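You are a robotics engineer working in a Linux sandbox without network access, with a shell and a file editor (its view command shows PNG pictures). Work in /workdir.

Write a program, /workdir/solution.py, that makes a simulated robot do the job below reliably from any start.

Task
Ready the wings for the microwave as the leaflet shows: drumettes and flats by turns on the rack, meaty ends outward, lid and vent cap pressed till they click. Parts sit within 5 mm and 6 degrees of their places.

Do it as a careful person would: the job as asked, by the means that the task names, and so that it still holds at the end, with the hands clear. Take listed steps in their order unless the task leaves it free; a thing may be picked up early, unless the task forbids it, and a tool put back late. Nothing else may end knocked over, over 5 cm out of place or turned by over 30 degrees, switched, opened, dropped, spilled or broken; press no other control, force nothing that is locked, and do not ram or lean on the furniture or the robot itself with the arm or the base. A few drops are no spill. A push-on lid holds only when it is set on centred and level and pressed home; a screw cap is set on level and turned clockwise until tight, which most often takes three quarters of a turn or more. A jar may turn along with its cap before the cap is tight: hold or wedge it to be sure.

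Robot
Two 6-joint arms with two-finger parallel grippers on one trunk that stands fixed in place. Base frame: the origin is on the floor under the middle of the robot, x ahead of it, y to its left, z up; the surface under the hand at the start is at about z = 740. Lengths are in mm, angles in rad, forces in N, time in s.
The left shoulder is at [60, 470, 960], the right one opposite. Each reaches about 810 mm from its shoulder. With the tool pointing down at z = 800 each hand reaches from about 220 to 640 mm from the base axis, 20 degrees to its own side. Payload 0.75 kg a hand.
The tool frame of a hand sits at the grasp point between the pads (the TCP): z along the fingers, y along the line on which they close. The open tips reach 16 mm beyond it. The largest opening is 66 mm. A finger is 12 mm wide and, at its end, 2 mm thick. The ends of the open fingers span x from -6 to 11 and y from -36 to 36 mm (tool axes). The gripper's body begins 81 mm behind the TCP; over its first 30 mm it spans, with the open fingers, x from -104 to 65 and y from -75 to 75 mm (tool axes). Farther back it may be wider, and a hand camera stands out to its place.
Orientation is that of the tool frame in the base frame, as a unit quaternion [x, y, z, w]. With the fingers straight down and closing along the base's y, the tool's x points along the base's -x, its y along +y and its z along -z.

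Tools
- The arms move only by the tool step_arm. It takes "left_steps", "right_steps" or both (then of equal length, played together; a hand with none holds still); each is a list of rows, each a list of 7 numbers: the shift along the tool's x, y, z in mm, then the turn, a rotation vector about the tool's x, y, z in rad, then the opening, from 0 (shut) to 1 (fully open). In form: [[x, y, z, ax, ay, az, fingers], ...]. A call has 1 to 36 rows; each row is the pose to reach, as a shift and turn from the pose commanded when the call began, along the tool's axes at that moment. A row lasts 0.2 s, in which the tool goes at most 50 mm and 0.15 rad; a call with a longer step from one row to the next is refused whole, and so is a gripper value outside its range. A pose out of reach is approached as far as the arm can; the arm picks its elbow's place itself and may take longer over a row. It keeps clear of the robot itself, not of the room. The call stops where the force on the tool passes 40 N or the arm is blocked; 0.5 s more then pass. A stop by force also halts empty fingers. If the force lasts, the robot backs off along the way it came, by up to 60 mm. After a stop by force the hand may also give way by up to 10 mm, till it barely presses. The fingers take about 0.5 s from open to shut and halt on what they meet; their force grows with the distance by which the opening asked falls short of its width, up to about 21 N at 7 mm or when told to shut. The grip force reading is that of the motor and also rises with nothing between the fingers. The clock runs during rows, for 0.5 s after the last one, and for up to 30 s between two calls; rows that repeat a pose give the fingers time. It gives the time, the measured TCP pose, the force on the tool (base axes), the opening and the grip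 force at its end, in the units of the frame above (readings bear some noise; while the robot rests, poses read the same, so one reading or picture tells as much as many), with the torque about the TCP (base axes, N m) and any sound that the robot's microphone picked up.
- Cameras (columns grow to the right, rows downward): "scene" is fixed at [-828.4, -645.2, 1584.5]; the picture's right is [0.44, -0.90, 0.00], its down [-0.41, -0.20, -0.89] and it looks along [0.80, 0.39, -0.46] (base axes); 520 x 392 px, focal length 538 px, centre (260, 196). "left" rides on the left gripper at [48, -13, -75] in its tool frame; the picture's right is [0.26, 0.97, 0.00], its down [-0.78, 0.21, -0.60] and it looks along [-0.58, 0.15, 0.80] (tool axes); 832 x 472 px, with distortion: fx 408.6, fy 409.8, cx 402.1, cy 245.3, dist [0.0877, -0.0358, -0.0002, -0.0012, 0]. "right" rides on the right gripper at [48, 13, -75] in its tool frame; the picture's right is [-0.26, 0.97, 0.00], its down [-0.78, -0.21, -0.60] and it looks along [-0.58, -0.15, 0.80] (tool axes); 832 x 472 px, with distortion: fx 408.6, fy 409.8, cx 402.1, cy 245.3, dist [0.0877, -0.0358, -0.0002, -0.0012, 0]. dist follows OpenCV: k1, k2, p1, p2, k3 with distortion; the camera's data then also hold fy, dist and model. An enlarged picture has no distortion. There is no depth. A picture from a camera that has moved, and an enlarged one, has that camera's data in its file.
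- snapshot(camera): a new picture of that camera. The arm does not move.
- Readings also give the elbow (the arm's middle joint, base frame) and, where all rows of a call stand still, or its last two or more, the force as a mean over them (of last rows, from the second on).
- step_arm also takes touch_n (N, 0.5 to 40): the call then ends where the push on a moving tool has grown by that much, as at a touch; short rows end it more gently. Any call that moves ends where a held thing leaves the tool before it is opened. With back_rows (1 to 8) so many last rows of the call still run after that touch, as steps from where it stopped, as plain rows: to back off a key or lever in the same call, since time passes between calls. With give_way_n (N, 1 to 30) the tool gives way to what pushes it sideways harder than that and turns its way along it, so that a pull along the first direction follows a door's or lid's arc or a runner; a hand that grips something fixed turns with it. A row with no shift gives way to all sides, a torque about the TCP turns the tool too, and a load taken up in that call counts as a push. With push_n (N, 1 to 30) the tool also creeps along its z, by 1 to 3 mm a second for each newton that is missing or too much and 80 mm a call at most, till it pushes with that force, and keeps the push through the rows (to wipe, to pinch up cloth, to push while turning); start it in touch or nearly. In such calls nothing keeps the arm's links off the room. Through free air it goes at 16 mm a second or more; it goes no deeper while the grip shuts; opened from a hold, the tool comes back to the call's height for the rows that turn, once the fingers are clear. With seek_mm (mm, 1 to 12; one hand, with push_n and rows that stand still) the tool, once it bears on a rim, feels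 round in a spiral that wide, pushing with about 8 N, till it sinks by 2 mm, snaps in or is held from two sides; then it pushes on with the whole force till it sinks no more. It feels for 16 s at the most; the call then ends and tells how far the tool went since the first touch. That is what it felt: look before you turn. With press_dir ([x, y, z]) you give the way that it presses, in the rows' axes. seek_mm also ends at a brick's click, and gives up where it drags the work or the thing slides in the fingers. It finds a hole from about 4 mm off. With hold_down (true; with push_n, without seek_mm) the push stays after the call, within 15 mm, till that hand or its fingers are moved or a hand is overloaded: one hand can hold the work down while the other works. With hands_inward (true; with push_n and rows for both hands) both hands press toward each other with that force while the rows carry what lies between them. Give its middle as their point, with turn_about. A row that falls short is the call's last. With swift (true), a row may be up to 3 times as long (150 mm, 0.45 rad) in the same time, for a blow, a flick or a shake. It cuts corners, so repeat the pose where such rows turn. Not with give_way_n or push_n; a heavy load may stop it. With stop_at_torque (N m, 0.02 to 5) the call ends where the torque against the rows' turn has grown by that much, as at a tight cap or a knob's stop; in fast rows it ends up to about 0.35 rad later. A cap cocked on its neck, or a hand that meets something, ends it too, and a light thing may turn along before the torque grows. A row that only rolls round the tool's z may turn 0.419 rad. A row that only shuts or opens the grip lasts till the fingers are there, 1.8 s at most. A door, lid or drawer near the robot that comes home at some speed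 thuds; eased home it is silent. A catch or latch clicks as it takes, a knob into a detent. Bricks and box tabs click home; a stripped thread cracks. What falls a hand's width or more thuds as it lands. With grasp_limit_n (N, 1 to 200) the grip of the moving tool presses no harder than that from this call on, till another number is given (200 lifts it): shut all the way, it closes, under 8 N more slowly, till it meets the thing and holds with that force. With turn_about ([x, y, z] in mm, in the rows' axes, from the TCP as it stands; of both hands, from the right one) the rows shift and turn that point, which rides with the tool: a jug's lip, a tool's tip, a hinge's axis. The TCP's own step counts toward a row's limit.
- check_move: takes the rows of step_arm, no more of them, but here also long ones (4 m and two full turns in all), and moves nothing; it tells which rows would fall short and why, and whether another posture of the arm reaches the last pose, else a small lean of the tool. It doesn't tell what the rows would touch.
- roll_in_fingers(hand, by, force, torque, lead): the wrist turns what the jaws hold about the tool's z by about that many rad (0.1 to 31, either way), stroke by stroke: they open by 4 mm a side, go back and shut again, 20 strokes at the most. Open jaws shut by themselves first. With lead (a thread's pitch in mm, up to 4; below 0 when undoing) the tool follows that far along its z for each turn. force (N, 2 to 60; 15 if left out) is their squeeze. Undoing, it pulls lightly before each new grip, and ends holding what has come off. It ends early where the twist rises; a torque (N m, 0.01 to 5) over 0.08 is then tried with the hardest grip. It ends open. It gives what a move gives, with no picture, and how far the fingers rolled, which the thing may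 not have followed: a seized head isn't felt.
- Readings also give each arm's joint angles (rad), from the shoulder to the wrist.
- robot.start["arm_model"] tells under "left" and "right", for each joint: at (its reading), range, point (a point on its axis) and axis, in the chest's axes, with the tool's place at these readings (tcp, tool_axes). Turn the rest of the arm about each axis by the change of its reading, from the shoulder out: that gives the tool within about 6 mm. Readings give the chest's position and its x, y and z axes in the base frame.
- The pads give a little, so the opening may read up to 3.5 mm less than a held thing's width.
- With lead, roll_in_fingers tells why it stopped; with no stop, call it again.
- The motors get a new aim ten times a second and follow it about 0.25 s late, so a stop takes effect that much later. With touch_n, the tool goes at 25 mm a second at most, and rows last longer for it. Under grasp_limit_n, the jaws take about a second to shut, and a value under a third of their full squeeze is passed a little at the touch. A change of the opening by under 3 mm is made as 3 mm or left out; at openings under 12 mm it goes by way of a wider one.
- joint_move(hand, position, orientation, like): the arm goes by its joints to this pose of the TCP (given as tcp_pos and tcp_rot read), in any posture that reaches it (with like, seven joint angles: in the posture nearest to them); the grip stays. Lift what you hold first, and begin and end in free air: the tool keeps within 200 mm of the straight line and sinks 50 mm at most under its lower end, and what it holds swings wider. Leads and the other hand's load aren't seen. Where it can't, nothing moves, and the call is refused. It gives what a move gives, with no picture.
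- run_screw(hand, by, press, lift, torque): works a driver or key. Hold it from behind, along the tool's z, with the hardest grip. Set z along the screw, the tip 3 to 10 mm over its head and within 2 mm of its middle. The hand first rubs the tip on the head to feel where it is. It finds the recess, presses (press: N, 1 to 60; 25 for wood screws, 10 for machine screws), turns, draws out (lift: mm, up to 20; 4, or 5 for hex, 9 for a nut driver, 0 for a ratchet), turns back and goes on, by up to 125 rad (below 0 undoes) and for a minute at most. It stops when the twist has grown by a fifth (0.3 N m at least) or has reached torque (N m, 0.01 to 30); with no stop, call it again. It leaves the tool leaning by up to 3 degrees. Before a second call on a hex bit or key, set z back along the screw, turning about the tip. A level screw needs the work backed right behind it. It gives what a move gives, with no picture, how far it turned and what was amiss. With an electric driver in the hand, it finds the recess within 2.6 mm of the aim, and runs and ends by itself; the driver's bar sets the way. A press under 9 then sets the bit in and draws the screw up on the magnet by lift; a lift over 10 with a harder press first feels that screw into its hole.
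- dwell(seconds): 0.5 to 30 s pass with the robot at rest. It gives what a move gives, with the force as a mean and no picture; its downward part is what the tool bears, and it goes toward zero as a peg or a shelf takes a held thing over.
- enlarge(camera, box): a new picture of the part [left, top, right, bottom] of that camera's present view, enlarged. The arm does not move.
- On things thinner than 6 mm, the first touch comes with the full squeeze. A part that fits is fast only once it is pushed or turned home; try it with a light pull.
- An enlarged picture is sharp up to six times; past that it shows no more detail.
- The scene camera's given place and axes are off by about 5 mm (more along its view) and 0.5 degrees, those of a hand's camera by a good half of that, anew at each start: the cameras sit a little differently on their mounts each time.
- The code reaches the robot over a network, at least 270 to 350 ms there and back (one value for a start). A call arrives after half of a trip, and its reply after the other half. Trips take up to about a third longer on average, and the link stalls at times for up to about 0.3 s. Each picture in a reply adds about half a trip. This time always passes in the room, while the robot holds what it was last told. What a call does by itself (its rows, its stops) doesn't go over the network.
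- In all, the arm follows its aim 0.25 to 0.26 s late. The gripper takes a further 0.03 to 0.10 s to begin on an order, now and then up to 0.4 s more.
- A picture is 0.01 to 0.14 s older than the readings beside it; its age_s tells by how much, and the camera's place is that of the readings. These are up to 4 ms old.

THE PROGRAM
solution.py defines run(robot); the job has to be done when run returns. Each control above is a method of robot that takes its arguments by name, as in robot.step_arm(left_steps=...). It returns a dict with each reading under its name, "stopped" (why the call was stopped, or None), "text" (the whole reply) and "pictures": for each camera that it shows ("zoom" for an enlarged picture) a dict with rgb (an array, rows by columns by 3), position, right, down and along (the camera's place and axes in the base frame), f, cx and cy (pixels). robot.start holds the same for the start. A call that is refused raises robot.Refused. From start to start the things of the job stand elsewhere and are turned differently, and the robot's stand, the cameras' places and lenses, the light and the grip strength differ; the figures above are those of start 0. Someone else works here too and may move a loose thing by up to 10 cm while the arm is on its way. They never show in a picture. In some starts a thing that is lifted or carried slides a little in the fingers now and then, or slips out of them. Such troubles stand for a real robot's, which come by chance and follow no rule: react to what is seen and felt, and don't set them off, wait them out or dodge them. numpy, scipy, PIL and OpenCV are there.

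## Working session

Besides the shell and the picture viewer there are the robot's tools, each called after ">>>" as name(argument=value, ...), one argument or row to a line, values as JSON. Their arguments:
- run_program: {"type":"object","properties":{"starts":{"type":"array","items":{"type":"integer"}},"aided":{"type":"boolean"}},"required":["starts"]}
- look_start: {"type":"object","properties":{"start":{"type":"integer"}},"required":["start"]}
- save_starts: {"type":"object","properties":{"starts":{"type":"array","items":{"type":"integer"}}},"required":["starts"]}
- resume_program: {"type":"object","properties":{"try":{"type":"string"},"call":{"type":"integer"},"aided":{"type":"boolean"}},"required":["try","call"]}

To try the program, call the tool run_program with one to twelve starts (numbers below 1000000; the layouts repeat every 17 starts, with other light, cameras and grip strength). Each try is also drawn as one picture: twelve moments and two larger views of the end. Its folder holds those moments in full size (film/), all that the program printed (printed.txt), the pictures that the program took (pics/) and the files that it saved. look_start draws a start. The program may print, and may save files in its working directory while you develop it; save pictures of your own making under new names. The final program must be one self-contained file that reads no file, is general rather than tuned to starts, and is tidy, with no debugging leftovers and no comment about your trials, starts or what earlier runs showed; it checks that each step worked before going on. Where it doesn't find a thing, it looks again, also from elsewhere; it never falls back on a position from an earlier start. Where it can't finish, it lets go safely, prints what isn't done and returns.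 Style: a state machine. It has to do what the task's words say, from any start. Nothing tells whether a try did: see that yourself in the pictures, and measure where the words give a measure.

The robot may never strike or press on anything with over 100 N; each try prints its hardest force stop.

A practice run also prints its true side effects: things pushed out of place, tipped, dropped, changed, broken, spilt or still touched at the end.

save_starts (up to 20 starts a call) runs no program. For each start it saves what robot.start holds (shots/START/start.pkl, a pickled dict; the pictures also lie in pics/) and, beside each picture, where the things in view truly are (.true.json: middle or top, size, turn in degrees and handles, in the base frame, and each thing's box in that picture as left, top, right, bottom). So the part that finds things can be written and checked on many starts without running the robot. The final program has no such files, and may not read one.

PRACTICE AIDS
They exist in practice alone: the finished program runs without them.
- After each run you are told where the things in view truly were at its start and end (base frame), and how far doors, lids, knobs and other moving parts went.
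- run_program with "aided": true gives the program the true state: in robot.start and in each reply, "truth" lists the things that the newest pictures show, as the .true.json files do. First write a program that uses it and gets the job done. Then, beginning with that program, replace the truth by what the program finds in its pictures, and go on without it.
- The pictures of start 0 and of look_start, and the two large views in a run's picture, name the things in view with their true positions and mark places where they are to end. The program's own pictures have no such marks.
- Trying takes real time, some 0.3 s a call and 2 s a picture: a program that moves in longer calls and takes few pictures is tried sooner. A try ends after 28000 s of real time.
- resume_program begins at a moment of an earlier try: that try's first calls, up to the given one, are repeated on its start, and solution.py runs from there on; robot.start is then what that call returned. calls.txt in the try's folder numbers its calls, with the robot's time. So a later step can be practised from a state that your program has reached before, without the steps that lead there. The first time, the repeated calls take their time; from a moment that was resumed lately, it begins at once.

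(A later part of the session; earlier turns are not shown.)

```bash
cd /workdir; awk '$1>=940 && $1<=1240' runs/032_start39/trace.txt | cut -c1-200 | grep -v "sight" | head -120
```

```text
940 L193 MOVED drumette corrections 3
940 L193 STATE drumettes on the rack cpu 127
947 L194   wing drumette 0 0.68 [ 445.1 -115.7  749. ] err [-3.9  1.3  0. ] yaw -0.1 tilt 0.0/0 sure 0.51
947 L194   wing drumette 0 0.64 [375.4 -41.2 749. ] err [-4.6 -0.2  0. ] yaw 0.2 tilt 0.0/0 sure 0.41
947 L194   wing drumette 0 0.62 [520.6 -47.1 749. ] err [-5.4  1.9  0. ] yaw -1.8 tilt 0.0/0 sure 0.33
950 L195   wing drumette 0 0.60 [519.5 -47.6 749. ] err [-6.5  1.4  0. ] yaw -0.4 tilt 0.0/0 sure 0.39
950 L195   wing drumette 0 0.76 [375.5 -40.8 749. ] err [-4.5  0.2  0. ] yaw -0.9 tilt 0.0/0 sure 0.55
950 L195   wing drumette 0 0.70 [ 445.1 -115.7  749. ] err [-3.9  1.3  0. ] yaw 0.2 tilt 0.0/0 sure 0.56
958 L197   wing flat 0 0.65 [516.6 434.1 744. ] err [-1.4 -0.9  0. ] yaw -1.1 tilt 0.0/0 sure 0.26
958 L197   wing flat None 0.00 [512.7 375.  744. ] err [-5.3  4.   0. ] yaw 168.0 tilt 0.0/0 sure 0.00
961 L198   wing flat 0 0.84 [516.  242.8 744. ] err [-3.  -0.2  0. ] yaw -1.0 tilt 0.0/0 sure 0.34
961 L198   wing flat 0 0.82 [515.9 306.8 744. ] err [-2.1 -0.2  0. ] yaw -0.8 tilt 0.0/0 sure 0.28
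961 L198   wing flat 0 0.75 [516.3 371.  744. ] err [-1.7  0.   0. ] yaw 0.3 tilt 0.0/0 sure 0.15
961 L198   wing flat 0 0.65 [516.3 435.3 744. ] err [-1.7  0.3  0. ] yaw 2.0 tilt 0.0/0 sure 0.22
964 L199   wing drumette 0 0.86 [375.2 -40.6 749. ] err [-4.8  0.4  0. ] yaw -0.8 tilt 0.0/0 sure 0.52
964 L199   wing flat 0 0.82 [516.3 242.6 744. ] err [-2.7 -0.4  0. ] yaw -1.6 tilt 0.0/0 sure 0.23
964 L199   wing flat -135 0.50 [508.6 435.1 744. ] err [-9.4  0.1  0. ] yaw 10.7 tilt 0.0/0 sure 0.32
967 L200   wing flat 0 0.91 [516.6 434.9 744. ] err [-1.4 -0.1  0. ] yaw -1.1 tilt 0.0/0 sure 0.23
967 L200   wing flat 0 0.87 [516.3 370.8 744. ] err [-1.7 -0.2  0. ] yaw -1.1 tilt 0.0/0 sure 0.21
967 L200   wing flat 0 0.87 [515.7 306.3 744. ] err [-2.3 -0.7  0. ] yaw 0.4 tilt 0.0/0 sure 0.02
970 L201   wing flat 0 0.77 [516.4 434.5 744. ] err [-1.6 -0.5  0. ] yaw -1.1 tilt 0.0/0 sure 0.34
970 L201   wing flat 0 0.76 [515.9 370.5 744. ] err [-2.1 -0.5  0. ] yaw -0.6 tilt 0.0/0 sure 0.29
970 L201   wing flat 0 0.73 [515.6 242.3 744. ] err [-3.4 -0.7  0. ] yaw -0.6 tilt 0.0/0 sure 0.38
970 L201   wing flat 0 0.72 [515.9 306.4 744. ] err [-2.1 -0.6  0. ] yaw -1.0 tilt 0.0/0 sure 0.36
973 L202   wing drumette 0 0.77 [375.2 -40.5 749. ] err [-4.8  0.5  0. ] yaw -0.6 tilt 0.0/0 sure 0.40
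973 L202   wing drumette 0 0.72 [ 444.2 -116.4  749. ] err [-4.8  0.6  0. ] yaw -1.8 tilt 0.0/0 sure 0.54
973 L202   wing drumette None 0.00 [ 473.3 -210.5  744. ] err [ -7.7 -10.5  17. ] yaw -1.5 tilt 0.0/109 sure 0.00
978 L203   wing drumette None 0.00 [ 472. -195.  740.] err [-9.  5. 13.] yaw 13.5 tilt 0.0/109 sure 0.00
982 L204   wing drumette None 0.00 [ 472.7 -209.4  744. ] err [-8.3 -9.4 17. ] yaw 13.5 tilt 0.0/109 sure 0.00
987 L205 SETBACK the drumette is no longer where it was
987 L205 STATE drumettes on the rack cpu 153
991 L206   wing drumette 0 0.76 [ 444.5 -115.7  749. ] err [-4.5  1.3  0. ] yaw -0.5 tilt 0.0/0 sure 0.54
991 L206   wing drumette 0 0.72 [375.2 -41.1 749. ] err [-4.8 -0.1  0. ] yaw 0.2 tilt 0.0/0 sure 0.53
991 L206   wing drumette 0 0.63 [520.3 -46.8 749. ] err [-5.7  2.2  0. ] yaw 0.9 tilt 0.0/0 sure 0.39
994 L207   wing drumette 0 0.86 [375.5 -40.8 749. ] err [-4.5  0.2  0. ] yaw -0.6 tilt 0.0/0 sure 0.70
994 L207   wing drumette 0 0.59 [519.6 -47.5 749. ] err [-6.4  1.5  0. ] yaw -0.5 tilt 0.0/0 sure 0.37
994 L207   wing drumette 0 0.63 [ 445.1 -115.7  749. ] err [-3.9  1.3  0. ] yaw 0.3 tilt 0.0/0 sure 0.46
997 L208   wing drumette 0 0.70 [ 445.3 -116.2  749. ] err [-3.7  0.8  0. ] yaw -0.6 tilt 0.0/0 sure 0.47
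997 L208   wing drumette 0 0.48 [ 475.3 -197.4  740. ] err [-5.7  2.6 13. ] yaw 1.2 tilt 0.0/109 sure 0.36
997 L208   wing drumette None 0.00 [542.9 -43.3 749. ] err [16.9  5.7  0. ] yaw -155.5 tilt 0.0/0 sure 0.00
997 L208   wing drumette None 0.00 [353.2 -32.7 749. ] err [-26.8   8.3   0. ] yaw 121.0 tilt 0.0/0 sure 0.00
1001 L209   wing drumette None 0.00 [ 470.1 -205.9  744. ] err [-10.9  -5.9  17. ] yaw 13.5 tilt 0.0/109 sure 0.00
1006 L210   wing drumette 89 0.53 [ 474.8 -194.9  744. ] err [-6.2  5.1 17. ] yaw 3.4 tilt 0.0/109 sure 0.47
1006 L210 approach right drumette tool [ 474. -210.  773.] lean 20 q [ 0.65  1.07  1.   -0.24  1.29  2.34]
1006 L210   ready False 0.0
1006 L210 CRAMPED left inf obstr 0.0 [-11.5   -3.92  30.1 ] [ 0.02 -0.53 -0.85] 0
1006 L210 CRAMPED right 0.3 obstr 0.0 [-13.5   0.   26. ] [ 0.  0. -1.] 0
1016 L213 BERTHS right 120
1019 L214   wing drumette None 0.00 [ 476.1 -195.4  740. ] err [-4.9  4.6 13. ] yaw -1.5 tilt 0.0/109 sure 0.00
1022 L215   wing drumette 0 0.63 [ 445.4 -116.3  749. ] err [-3.6  0.7  0. ] yaw -0.4 tilt 0.0/0 sure 0.45
1022 L215   wing drumette None 0.00 [ 471.6 -199.4  740. ] err [-9.4  0.6 13. ] yaw 13.5 tilt 0.0/109 sure 0.00
1022 L215 CRAMPED right 0.3 obstr 0.0 [-18.5   0.   26. ] [ 0.  0. -1.] 1
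1033 L216  reached [-1.96 -0.38 -1.66 -0.3   0.44  0.01]
1036 L217   held drumette [18.3  0.1 24.4] [ 472.3 -197.4  740. ] err [-8.7  2.6 14. ] yaw 7.0 tilt 0.0/109 0.33/16 0.31/15 w 36.0
1038 L217   !! stopped in row 3 (right hand): the held thing left the tool; the commanded pose is now the measured one
1050 L219 SETBACK the drumette is no longer where it was
1050 L219 STATE drumettes on the rack cpu 169
1053 L220   wing drumette 0 0.82 [374.9 -41.  749. ] err [-5.1 -0.   0. ] yaw 0.2 tilt 0.0/0 sure 0.54
1053 L220   wing drumette 0 0.71 [ 444.4 -115.5  749. ] err [-4.6  1.5  0. ] yaw -0.5 tilt 0.0/0 sure 0.55
1053 L220   wing drumette 0 0.66 [519.9 -47.1 749. ] err [-6.1  1.9  0. ] yaw -0.4 tilt 0.0/0 sure 0.39
1056 L221   wing drumette 0 0.61 [519.6 -47.5 749. ] err [-6.4  1.5  0. ] yaw -0.4 tilt 0.0/0 sure 0.47
1056 L221   wing drumette 0 0.75 [375.3 -40.7 749. ] err [-4.7  0.3  0. ] yaw -1.2 tilt 0.0/0 sure 0.48
1056 L221   wing drumette 0 0.70 [ 445.2 -116.   749. ] err [-3.8  1.   0. ] yaw 0.3 tilt 0.0/0 sure 0.50
1059 L222   wing drumette 0 0.92 [ 445.3 -116.4  749. ] err [-3.7  0.6  0. ] yaw -0.2 tilt 0.0/0 sure 0.81
1059 L222   wing drumette None 0.00 [542.9 -43.6 749. ] err [16.9  5.4  0. ] yaw -140.5 tilt 0.0/0 sure 0.00
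1059 L222   wing drumette None 0.00 [ 476.6 -193.9  740. ] err [-5.4  4.1 15. ] yaw -1.5 tilt 0.0/111 sure 0.00
1063 L223   wing drumette None 0.00 [ 471.3 -204.4  744. ] err [-10.7  -6.4  19. ] yaw 13.5 tilt 0.0/111 sure 0.00
1068 L224 SETBACK the drumette is no longer where it was
1068 L224 STATE drumettes on the rack cpu 181
1072 L225   wing drumette 0 0.79 [ 444.8 -115.6  749. ] err [-4.2  1.4  0. ] yaw -0.3 tilt 0.0/0 sure 0.64
1072 L225   wing drumette 0 0.58 [520.5 -46.9 749. ] err [-5.5  2.1  0. ] yaw -0.5 tilt 0.0/0 sure 0.37
1072 L225   wing drumette 0 0.67 [375.2 -41.2 749. ] err [-4.8 -0.2  0. ] yaw 0.3 tilt 0.0/0 sure 0.41
1075 L226   wing drumette 0 0.75 [374.9 -40.9 749. ] err [-5.1  0.1  0. ] yaw -0.7 tilt 0.0/0 sure 0.51
1075 L226   wing drumette 0 0.65 [ 444.9 -115.9  749. ] err [-4.1  1.1  0. ] yaw 0.2 tilt 0.0/0 sure 0.47
1075 L226   wing drumette 0 0.64 [519.6 -47.7 749. ] err [-6.4  1.3  0. ] yaw -1.2 tilt 0.0/0 sure 0.45
1078 L227   wing drumette 0 0.90 [ 445.6 -116.3  749. ] err [-3.4  0.7  0. ] yaw -0.4 tilt 0.0/0 sure 0.67
1078 L227   wing drumette None 0.00 [542.9 -45.1 749. ] err [16.9  3.9  0. ] yaw -148.0 tilt 0.0/0 sure 0.00
1078 L227   wing drumette None 0.00 [ 475.8 -194.4  740. ] err [-6.2  3.6 15. ] yaw -1.5 tilt 0.0/111 sure 0.00
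1082 L228   wing drumette None 0.00 [ 470.6 -202.9  744. ] err [-11.4  -4.9  19. ] yaw 13.5 tilt 0.0/111 sure 0.00
1087 L229 SETBACK the drumette is no longer where it was
1087 L229 STATE drumettes on the rack cpu 193
1091 L230   wing drumette 0 0.71 [ 444.6 -115.4  749. ] err [-4.4  1.6  0. ] yaw -0.2 tilt 0.0/0 sure 0.54
1091 L230   wing drumette 0 0.64 [520.1 -46.7 749. ] err [-5.9  2.3  0. ] yaw -0.7 tilt 0.0/0 sure 0.42
1091 L230   wing drumette 0 0.64 [374.9 -40.7 749. ] err [-5.1  0.3  0. ] yaw 0.0 tilt 0.0/0 sure 0.38
1094 L231   wing drumette 0 0.82 [375.3 -40.8 749. ] err [-4.7  0.2  0. ] yaw -0.7 tilt 0.0/0 sure 0.65
1094 L231   wing drumette 0 0.61 [519.5 -47.5 749. ] err [-6.5  1.5  0. ] yaw -0.4 tilt 0.0/0 sure 0.50
1094 L231   wing drumette 0 0.71 [ 445.  -115.9  749. ] err [-4.   1.1  0. ] yaw -0.0 tilt 0.0/0 sure 0.49
1097 L232   wing drumette 0 0.79 [ 445.3 -116.5  749. ] err [-3.7  0.5  0. ] yaw -0.7 tilt 0.0/0 sure 0.57
1097 L232   wing drumette 0 0.64 [375.2 -42.2 749. ] err [-4.8 -1.2  0. ] yaw -1.6 tilt 0.0/0 sure 0.52
1097 L232   wing drumette 0 0.43 [ 476.4 -196.1  740. ] err [-5.6  1.9 15. ] yaw 1.5 tilt 0.0/111 sure 0.24
1097 L232   wing drumette None 0.00 [542.1 -43.6 749. ] err [16.1  5.4  0. ] yaw -148.0 tilt 0.0/0 sure 0.00
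1101 L233   wing drumette None 0.00 [ 471.1 -204.6  744. ] err [-10.9  -6.6  19. ] yaw 13.5 tilt 0.0/111 sure 0.00
1106 L234 SETBACK the drumette is no longer where it was
1106 L234 STATE drumettes on the rack cpu 204
1110 L235   wing drumette 0 0.68 [ 444.5 -115.4  749. ] err [-4.5  1.6  0. ] yaw -0.2 tilt 0.0/0 sure 0.49
1110 L235   wing drumette 0 0.66 [520.1 -47.  749. ] err [-5.9  2.   0. ] yaw -0.1 tilt 0.0/0 sure 0.49
1110 L235   wing drumette 0 0.67 [374.8 -40.9 749. ] err [-5.2  0.1  0. ] yaw 0.5 tilt 0.0/0 sure 0.36
1113 L236   wing drumette 0 0.87 [374.9 -40.8 749. ] err [-5.1  0.2  0. ] yaw -0.7 tilt 0.0/0 sure 0.64
1113 L236   wing drumette 0 0.62 [519.6 -47.3 749. ] err [-6.4  1.7  0. ] yaw -0.4 tilt 0.0/0 sure 0.44
1113 L236   wing drumette 0 0.70 [ 444.6 -115.8  749. ] err [-4.4  1.2  0. ] yaw -0.1 tilt 0.0/0 sure 0.53
1116 L237   wing drumette 0 0.88 [ 445.6 -116.4  749. ] err [-3.4  0.6  0. ] yaw -0.8 tilt 0.0/0 sure 0.68
1116 L237   wing drumette 0 0.61 [375.4 -41.9 749. ] err [-4.6 -0.9  0. ] yaw -0.9 tilt 0.0/0 sure 0.40
1116 L237   wing drumette 0 0.45 [ 476.3 -195.9  740. ] err [-5.7  2.1 15. ] yaw 3.0 tilt 0.0/111 sure 0.35
1116 L237   wing drumette None 0.00 [544.  -44.2 749. ] err [18.   4.8  0. ] yaw -140.5 tilt 0.0/0 sure 0.00
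1120 L238   wing drumette None 0.00 [ 471.  -204.4  744. ] err [-11.   -6.4  19. ] yaw 13.5 tilt 0.0/111 sure 0.00
1120 L238 approach right drumette tool [ 473. -220.  773.] lean 20 q [ 0.65  1.02  1.11 -0.29  1.19  2.21]
1120 L238   ready False 0.0
1120 L238 CRAMPED left inf obstr 0.0 [-11.5   -3.92  30.1 ] [ 0.11 -0.52 -0.85] 0
1120 L238 CRAMPED right 0.3 obstr 0.0 [-18.5  -0.   26. ] [ 0.  0. -1.] 0
1130 L241 BERTHS right 120
1133 L242   wing drumette None 0.00 [ 476.3 -192.8  740. ] err [-5.7  5.2 15. ] yaw -1.5 tilt 0.0/111 sure 0.00
1136 L243   wing drumette 0 0.70 [ 445.1 -116.3  749. ] err [-3.9  0.7  0. ] yaw -1.3 tilt 0.0/0 sure 0.59
1136 L243   wing drumette None 0.00 [ 473.8 -196.8  740. ] err [-8.2  1.2 15. ] yaw 13.5 tilt 0.0/111 sure 0.00
1136 L243 CRAMPED right 0.2 obstr 0.0 [-13.5   0.   26. ] [ 0.  0. -1.] 1
1146 L244  reached [-0.14  0.76 -0.07 -0.47  0.24  0.25]
1149 L245   held drumette [-13.2  -0.2  25.8] [ 474.9 -194.8  740. ] err [-8.1  3.2 14. ] yaw 5.0 tilt 0.0/111 0.17/9 0.31/15 w 35.6
1152 L245   !! stopped in row 6 (right hand): the held thing left the tool; the commanded pose is now the measured one
1162 L247 SETBACK the drumette is no longer where it was
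1162 L247 STATE drumettes on the rack cpu 219
1165 L248   wing drumette 0 0.58 [520.1 -46.7 749. ] err [-5.9  2.3  0. ] yaw -0.3 tilt 0.0/0 sure 0.34
```

```bash
cd /workdir; grep -E "rack|witness|lowered" runs/032_start39/trace.txt | head -40 | cut -c1-200; awk '$1>=775 && $1<=790' runs/032_start22/trace.txt | cut -c1-200; cat dev/chk.py
```

```text
5 L0   sight left rack [707.9 361.7 740. ] err [-0.1 21.7  0. ] yaw 3.2 tilt 0.0/0 0.81/198
8 L1   sight left rack [710.8 359.  740. ] err [ 2.8 19.   0. ] yaw 1.2 tilt 0.0/0 0.88/493
11 L2   sight left rack [711.6 359.6 740. ] err [ 3.6 19.6  0. ] yaw 1.7 tilt 0.0/0 0.71/443
14 L3   sight left rack [712.  360.3 740. ] err [ 4.  20.3  0. ] yaw 1.3 tilt 0.0/0 0.79/492
17 L4   sight left rack [711.6 360.2 740. ] err [ 3.6 20.2  0. ] yaw 1.4 tilt 0.0/0 0.73/462
20 L5   sight left rack [711.4 360.5 740. ] err [ 3.4 20.5  0. ] yaw 1.5 tilt 0.0/0 0.72/459
23 L6   sight left rack [711.6 360.2 740. ] err [ 3.6 20.2  0. ] yaw 1.5 tilt 0.0/0 0.82/521
26 L7   sight left rack [711.3 360.6 740. ] err [ 3.3 20.6  0. ] yaw 1.5 tilt 0.0/0 0.86/526
29 L8   sight left rack [711.2 360.5 740. ] err [ 3.2 20.5  0. ] yaw 1.6 tilt 0.0/0 0.93/591
150 L39 STATE rack in the dish cpu 8
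155 L40   sight left rack [706.7 338.1 740. ] err [-1.3 -1.9  0. ] yaw -0.5 tilt 0.0/0 0.88/517
159 L41   sight left rack [706.3 338.5 740. ] err [-1.7 -1.5  0. ] yaw -0.4 tilt 0.0/0 0.84/305
159 L41 approach left rack tool [705. 339. 766.] lean 24 q [-0.17  1.28  0.61 -0.09  0.82 -0.02]
169 L42   held rack [ 9.6  0.2 23.9] [706.1 338.3 740.4] err [-1.9 -1.7  0.4] yaw -0.5 tilt 0.0/0 0.68/158 0.69/159 w 53.8
174 L43   held rack [ 9.6  0.2 23.9] [453.3 -24.1 795.7] err [-4.7 -0.1  0.7] yaw -0.4 tilt 0.3/0 0.66/153 0.67/155 w 53.8
177 L44   witness True [455.  -23.2 740. ] err [-5.   0.8  0. ] yaw 15.6 tilt 0.0/0 
179 L45   held rack [ 9.6  0.2 23.9] [452.6 -21.7 770. ] err [-4.4  0.3  1. ] yaw -0.4 tilt 0.7/0 0.69/159 0.68/158 w 53.8
182 L46   witness True [455. -23. 740.] err [-5.  1.  0.] yaw 15.6 tilt 0.0/0 
189 L47   held rack [ 9.6  0.2 23.9] [455.  -22.6 744.5] err [-5.   0.4 -0.5] yaw -0.5 tilt 0.4/0 0.68/157 0.66/153 w 53.8
189 L47  lowered True [ 0.07  0.46 -0.47  0.2   0.29 -0.51] q [-0.95  1.25  0.67  0.27  0.95 -0.97] F [-1.4, 2.6, 1.9]
198 L48   sight right rack [454.5 -21.9 745. ] err [-5.5  1.1  0. ] yaw -0.0 tilt 0.0/0 0.85/493
217 L52   sight right rack [454.9 -21.4 745. ] err [-5.1  1.6  0. ] yaw -0.2 tilt 0.0/0 0.71/126
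219 L53   sight right rack [455.2 -21.1 745. ] err [-4.8  1.9  0. ] yaw -0.1 tilt 0.0/0 0.69/127
224 L54  lowered True [-0.15  0.13  0.41  0.06  0.22 -0.13] q [0.84 1.19 0.65 0.02 1.15 0.07] F [2.6, 3.3, 4.2]
231 L55   sight right rack [454.9 -21.8 745. ] err [-5.1  1.2  0. ] yaw -0.0 tilt 0.0/0 0.88/517
251 L59   sight right rack [455.1 -21.7 745. ] err [-4.9  1.3  0. ] yaw -0.0 tilt 0.0/0 0.74/154
253 L60   sight right rack [455.3 -21.4 745. ] err [-4.7  1.6  0. ] yaw -0.0 tilt 0.0/0 0.73/167
255 L61  lowered True [-0.03  0.71  2.    0.14  0.15 64.14] q [0.84 1.14 0.67 0.01 1.16 0.09] F [-2.7, -0.8, 5.2]
264 L62   sight right rack [454.3 -22.6 745. ] err [-4.7  1.4  0. ] yaw -0.1 tilt 0.0/0 0.88/511
267 L63   sight right rack [454.4 -22.6 745. ] err [-4.6  1.4  0. ] yaw -0.1 tilt 0.0/0 0.87/498
294 L68   sight right rack [449.8 -30.  745. ] err [-5.2  1.   0. ] yaw -0.0 tilt 0.0/0 0.84/506
321 L73   sight right rack [448.9 -40.  745. ] err [-5.1  1.   0. ] yaw 0.2 tilt 0.0/0 0.88/518
347 L78   sight right rack [447.9 -43.7 745. ] err [-5.1  0.3  0. ] yaw 0.6 tilt 0.0/0 0.88/527
352 L79   sight left rack [448.1 -43.8 745. ] err [-4.9  0.2  0. ] yaw -0.2 tilt 0.0/0 0.92/522
357 L80   sight right rack [447.7 -43.7 745. ] err [-5.3  0.3  0. ] yaw 0.7 tilt 0.0/0 0.87/520
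357 L80 STATE drumettes on the rack cpu 21
360 L81   sight right rack [448.4 -43.8 745. ] err [-4.6  0.2  0. ] yaw 0.6 tilt 0.0/0 0.86/509
363 L82   sight right rack [448.1 -43.7 745. ] err [-4.9  0.3  0. ] yaw 0.6 tilt 0.0/0 0.81/480
395 L89  lowered True [-0.18 -0.13  1.49  0.45  0.24 -0.02] q [-1.06  1.23  0.62  0.09  1.21 -1.14] F [-7.7, 13.0, 1.6]
398 L89 STATE drumettes on the rack cpu 33
779 L158 INJECTED DROP flat u 0.03 [403.  14. 749. -44.   0.]
779 L158 SETBACK injected
782 L158   !! right hand out of reach, approached as far as the arm can: row 6 (row 6: the arm is stretched; short by 5.0 mm and 0.0 rad)
784 L158   !! right hand out of reach, approached as far as the arm can: row 1 (row 1: the arm is stretched; short by 41.0 mm and 0.0 rad)
786 L158   !! right hand out of reach, approached as far as the arm can: row 1 (row 1: the arm is stretched; short by 38.0 mm and 0.0 rad)
786 L158 STATE flats on the rack cpu 93
789 L159   sight right rack [448.3 -33.5 745. ] err [-4.7  0.5  0. ] yaw 0.4 tilt 0.0/0 0.83/272
789 L159   sight right dish [448.6 -35.6 740. ] err [-4.4 -0.6  0. ] yaw 17.4 tilt 0.0/0 0.96/88
789 L159   sight right lid [448.8 -34.  790. ] err [-5.2  0.   0. ] yaw -17.3 tilt 0.0/0 0.90/61
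789 L159   wing drumette 0 0.67 [519.4 -36.1 749. ] err [-5.6  0.9  0. ] yaw 0.0 tilt 0.0/0 sure 0.38
789 L159   wing drumette 0 0.75 [447.6  38.9 749. ] err [-5.4 -0.1  0. ] yaw -0.0 tilt 0.0/0 sure 0.51
789 L159   wing drumette 0 0.72 [ 445.5 -106.9  749. ] err [-4.5  0.1  0. ] yaw 0.6 tilt 0.0/0 sure 0.53
789 L159   wing drumette 0 0.64 [377.1 -30.6 749. ] err [-4.9 -0.6  0. ] yaw -0.5 tilt 0.0/0 sure 0.36
789 L159   wing flat 0 0.64 [398.3  14.1 749. ] err [-4.7  0.1  0. ] yaw -0.2 tilt 0.0/0 sure 0.21
import pickle,glob,sys,numpy as np,re
def judge(T):
    g=lambda n:[t for t in T if t['name']==n]
    one=lambda n:g(n)[0] if g(n) else None
    rack,dish=one('crisping rack'),one('round baking dish'); s=''
    d=lambda a,b:'-' if a is None or b is None else '%.1f/z%d'%(np.hypot(*(np.array(a['centre'][:2])-b['centre'][:2])),a['centre'][2])
    s+='rack %s pot %s lid %s cover %s cap %s'%(d(rack,dish),d(one('sauce pot'),rack),d(one('sauce pot lid'),one('sauce pot')),d(one('splash cover'),dish),d(one('vent cap'),one('splash cover')))
    W=[]
    for n in ('barbecue drumette','honey wing flat'):
        for t in g(n):
            v=np.array(t['centre'][:2])-rack['centre'][:2]; k=round((np.degrees(np.arctan2(v[1],v[0]))-rack['yaw'])/45); a=np.radians(rack['yaw']+45*k)
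            W.append((k%8,n[0],np.hypot(*(v-71*np.array([np.cos(a),np.sin(a)]))),(t['yaw']-np.degrees(a))%360-180,t['centre'][2]))
    W.sort(); 
    return s+' | '+''.join(w[1] for w in W)+' '+''.join(str(w[0]) for w in W)+' off '+' '.join('%.1f'%w[2] for w in W)+' yaw '+' '.join('%d'%round(w[3]) for w in W)+' z '+','.join(sorted({'%d'%w[4] for w in W}))
if __name__=='__main__':
  for d in sorted(glob.glob('/workdir/runs/'+sys.argv[1]+'*')):
    log,looks=pickle.load(open(d+'/log.pkl','rb')); Ts=[r['truth'] for n,k,r in log if r.get('truth')]
    T={}; wings=[]
    for t in Ts:
        w=[x for x in t if 'wing flat' in x['name'] or 'drumette' in x['name']]
        if len(w)==8 and any(x['name']=='crisping rack' for x in t): wings=w; rack=[x for x in t if x['name']=='crisping rack'][0]
        T.update({x['name']:x for x in t if x not in w})
    print(d[-11:],judge(list(T.values())+wings))
```

```bash
cd /workdir; cat > dev/ro.py <<'E'
import pickle,glob,sys,numpy as np
for d in sorted(glob.glob('/workdir/runs/0[23]*')):
    try: log,looks=pickle.load(open(d+'/log.pkl','rb'))
    except Exception: continue
    o=[]
    for i,(n,k,r) in enumerate(log):
        T={t['name']:t for t in r.get('truth') or []}
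        if 'crisping rack' in T and 'round baking dish' in T and T['crisping rack']['foot_top_z'][0]<746:
            v=np.hypot(*(np.array(T['crisping rack']['centre'][:2])-T['round baking dish']['centre'][:2]))
            if v<20: o.append((i,v))
    if o:
        o=np.array(o); print(d[-12:],'first %.1f max %.1f last %.1f'%(o[0,1],o[:,1].max(),o[-1,1]), 'at',int(o[o[:,1].argmax(),0]))
E
python3 dev/ro.py; cat src/d_parts.py | head -75; awk '$1>=264 && $1<=357' runs/032_start39/trace.txt | cut -c1-170
```

```text
s/020_start0 first 1.0 max 2.2 last 2.2 at 345
s/021_start1 first 1.0 max 2.2 last 2.2 at 187
/021_start12 first 2.0 max 3.6 last 2.2 at 772
/021_start14 first 2.2 max 3.6 last 3.6 at 453
s/021_start8 first 2.8 max 4.1 last 4.0 at 629
/022_start14 first 1.0 max 4.1 last 4.1 at 462
/022_start19 first 3.2 max 3.2 last 3.2 at 152
/022_start20 first 2.2 max 3.0 last 3.0 at 177
/022_start22 first 3.6 max 4.5 last 2.2 at 231
/022_start23 first 0.0 max 4.5 last 3.6 at 522
/024_start21 first 1.4 max 1.4 last 1.0 at 154
/024_start22 first 3.0 max 4.1 last 2.2 at 598
/024_start24 first 3.6 max 4.2 last 2.0 at 159
/024_start26 first 1.0 max 2.0 last 2.0 at 256
/024_start27 first 1.4 max 2.0 last 2.0 at 302
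/024_start28 first 2.8 max 4.0 last 2.8 at 641
/025_start22 first 2.2 max 3.6 last 3.6 at 760
/025_start30 first 1.0 max 4.2 last 3.6 at 750
/025_start32 first 1.0 max 2.2 last 2.2 at 607
/025_start33 first 1.4 max 3.6 last 2.8 at 266
/025_start39 first 1.0 max 4.2 last 3.2 at 578
/025_start47 first 2.2 max 3.6 last 2.0 at 357
/028_start22 first 2.2 max 2.2 last 2.2 at 1
/029_start33 first 2.8 max 2.8 last 2.8 at 1
/030_start33 first 2.8 max 2.8 last 2.8 at 1
/031_start22 first 1.0 max 9.2 last 7.8 at 524
/031_start30 first 0.0 max 2.0 last 1.4 at 257
/031_start33 first 1.4 max 5.1 last 4.5 at 496
/031_start39 first 0.0 max 4.5 last 2.2 at 518
/032_start22 first 2.2 max 3.2 last 2.8 at 946
/032_start33 first 1.4 max 2.2 last 2.2 at 276
/032_start39 first 1.0 max 4.1 last 4.1 at 1765
/032_start41 first 1.0 max 2.2 last 2.2 at 711


# ---------------------------------------------------------------- the parts

def rack_ribs(offset=0.0):
    """Points along the rack's slats and rails, shifted across them by offset half widths, and that direction."""
    bay, slat, side = options(range(8), range(7), (-12, 0, 12))
    out = heading_vector(bay * np.pi / 4)
    slats = out * (52 + 9 * slat + 1.5 * offset)[:, None] + np.cross([0, 0, 1], out) * side[:, None] + [0, 0, 3.2]
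    bay, radius, side = options(range(8), range(63, 100, 7), (-21.65, 21.65))
    sideways = heading_vector((bay + 2) * np.pi / 4)
    rails = heading_vector(bay * np.pi / 4) * radius[:, None] + sideways * (side + 0.9 * offset)[:, None] + [0, 0, 11]
    return np.vstack([slats, rails]), np.vstack([out, sideways])


def rack_pattern(view, pose, hidden):
    pixels = [view.project(carry(pose, rack_ribs(offset)[0])) for offset in (0, -3, 3)]
    rib, before, after = (view.sample("grey", p) for p in pixels)
    return (np.clip(rib - np.maximum(before, after), -2, 4) * view.shows(pixels[0], hidden)).sum()


def cap_pattern(view, pose, hidden):
    pixels = view.project(carry(pose, circle(12.3, 17, 8)))
    return (np.maximum(0, 50 - view.sample("red", pixels)) * view.shows(pixels, hidden)).sum()


def dish_edges(eye):
    return [ring_edge(eye, 123, 30, (-1, -0.12), green=1), ring_edge(eye, 120, 30, (-0.12, 1), grey=1)]


def rack_outline(eye):
    return [ring_edge(eye, 112, 3, FAR, grey=1), ring_edge(eye, 112, 0, NEAR, grey=1)]


def rack_edges(eye):
    ribs = [(*rack_ribs(side), -side) for side in (-1, 1)]
    return rack_outline(eye) + [Edge(points, np.cross([0, 0, 1], out), out, {"grey": sign})
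                                for points, out, sign in ribs]


def pot_edges(eye):
    return [ring_edge(eye, 23, 48, light=-1), ring_edge(eye, 19.7, 48, light=1)]


def lid_edges(eye):
    return [ring_edge(eye, 26.3, 8.8, FAR, greenness=-1), ring_edge(eye, 26.5, 0, NEAR, green=-1, greenness=-0.3)]


def cap_outline(eye):
    return [ring_edge(eye, 22.7, 15, FAR, redness=-1), ring_edge(eye, 22.8, 0, NEAR, redness=-1)]


def cap_edges(eye):
    out = np.tile(circle(1, 0, 6), (8, 1))
    holes = np.repeat(circle(12.1, 17, 8), 6, axis=0) + 2.4 * out
    return cap_outline(eye) + [Edge(holes, np.cross([0, 0, 1], out), out, {"redness": 1})]


def cover_edges(eye):
    rims = [ring_edge(eye, radius, z, stretch, greenness=1, light=-1)
            for radius, z, stretch in ((129.5, 0, NEAR), (129.3, 11.2, FAR), (107, 66, FAR))]
    return rims + [ring_edge(eye, 18.9, 94.4, FAR, light=-1), ring_edge(eye, 18.9, 69, NEAR, light=-1),
                   wall_edge(eye, 18.9, 69, 94, light=-1), ring_edge(eye, 11.9, 94.4, NEAR, light=1)]


@dataclass(eq=False)
class Part:
    """A kind of thing: how it looks, how it is held and where it belongs. Its origin is the middle of its foot."""
    name: str
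    radius: float
    height: float
    edges: object  # gives the edges that show from an eye
    stencil: tuple = ()  # rings in which it shows a colour: (colour, weight, inner radius, outer radius, height)
    seated_stencil: tuple = ()  # the same on the platter, where that differs
    outline: object = None  # the edges that do not depend on how it is turned, where these are not all
264 L62   sight right rack [454.3 -22.6 745. ] err [-4.7  1.4  0. ] yaw -0.1 tilt 0.0/0 0.88/511
264 L62   sight right lid [454.3 -23.1 790. ] err [-4.7  0.9  0. ] yaw -19.8 tilt 0.0/0 0.90/60
264 L62 STATE dish in reach cpu 16
267 L63   sight right rack [454.4 -22.6 745. ] err [-4.6  1.4  0. ] yaw -0.1 tilt 0.0/0 0.87/498
281 L67   sight right dish [454.8 -23.6 740. ] err [-5.2  0.4  0. ] yaw 15.6 tilt 0.0/0 0.96/115
281 L67 approach right dish tool [ 413. -110.  777.] lean 0 q [0.78 0.96 1.17 0.03 0.99 0.17]
285 L67  reached [ 0.58  0.25 -0.43  0.06 -0.18  0.2 ]
290 L67 dragged right [ -5. -10.]
294 L68   sight right rack [449.8 -30.  745. ] err [-5.2  1.   0. ] yaw -0.0 tilt 0.0/0 0.84/506
308 L72   sight right dish [450.4 -31.  740. ] err [-4.6 -0.   0. ] yaw 16.6 tilt 0.0/0 0.98/85
308 L72 approach right dish tool [ 452. -128.  777.] lean 0 q [0.7  1.01 1.07 0.03 1.04 0.15]
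312 L72  reached [ 0.17  0.3  -0.35 -0.04  0.07 -0.02]
317 L72 dragged right [  0. -20.]
321 L73   sight right rack [448.9 -40.  745. ] err [-5.1  1.   0. ] yaw 0.2 tilt 0.0/0 0.88/518
335 L77   sight right dish [449.6 -41.2 740. ] err [-4.4  0.8  0. ] yaw 16.6 tilt 0.0/0 0.95/84
335 L77 approach right dish tool [ 451. -138.  777.] lean 0 q [0.69 0.99 1.12 0.03 1.02 0.14]
338 L77  reached [ 0.2   0.16  0.54 -0.18  0.18  0.  ]
343 L77 dragged right [  0. -10.]
347 L78   sight right rack [447.9 -43.7 745. ] err [-5.1  0.3  0. ] yaw 0.6 tilt 0.0/0 0.88/527
352 L79   sight left rack [448.1 -43.8 745. ] err [-4.9  0.2  0. ] yaw -0.2 tilt 0.0/0 0.92/522
357 L80   sight right rack [447.7 -43.7 745. ] err [-5.3  0.3  0. ] yaw 0.7 tilt 0.0/0 0.87/520
357 L80 aligned [np.float64(-2.01), np.float64(0.73)]
357 L80 STATE drumettes on the rack cpu 21
```

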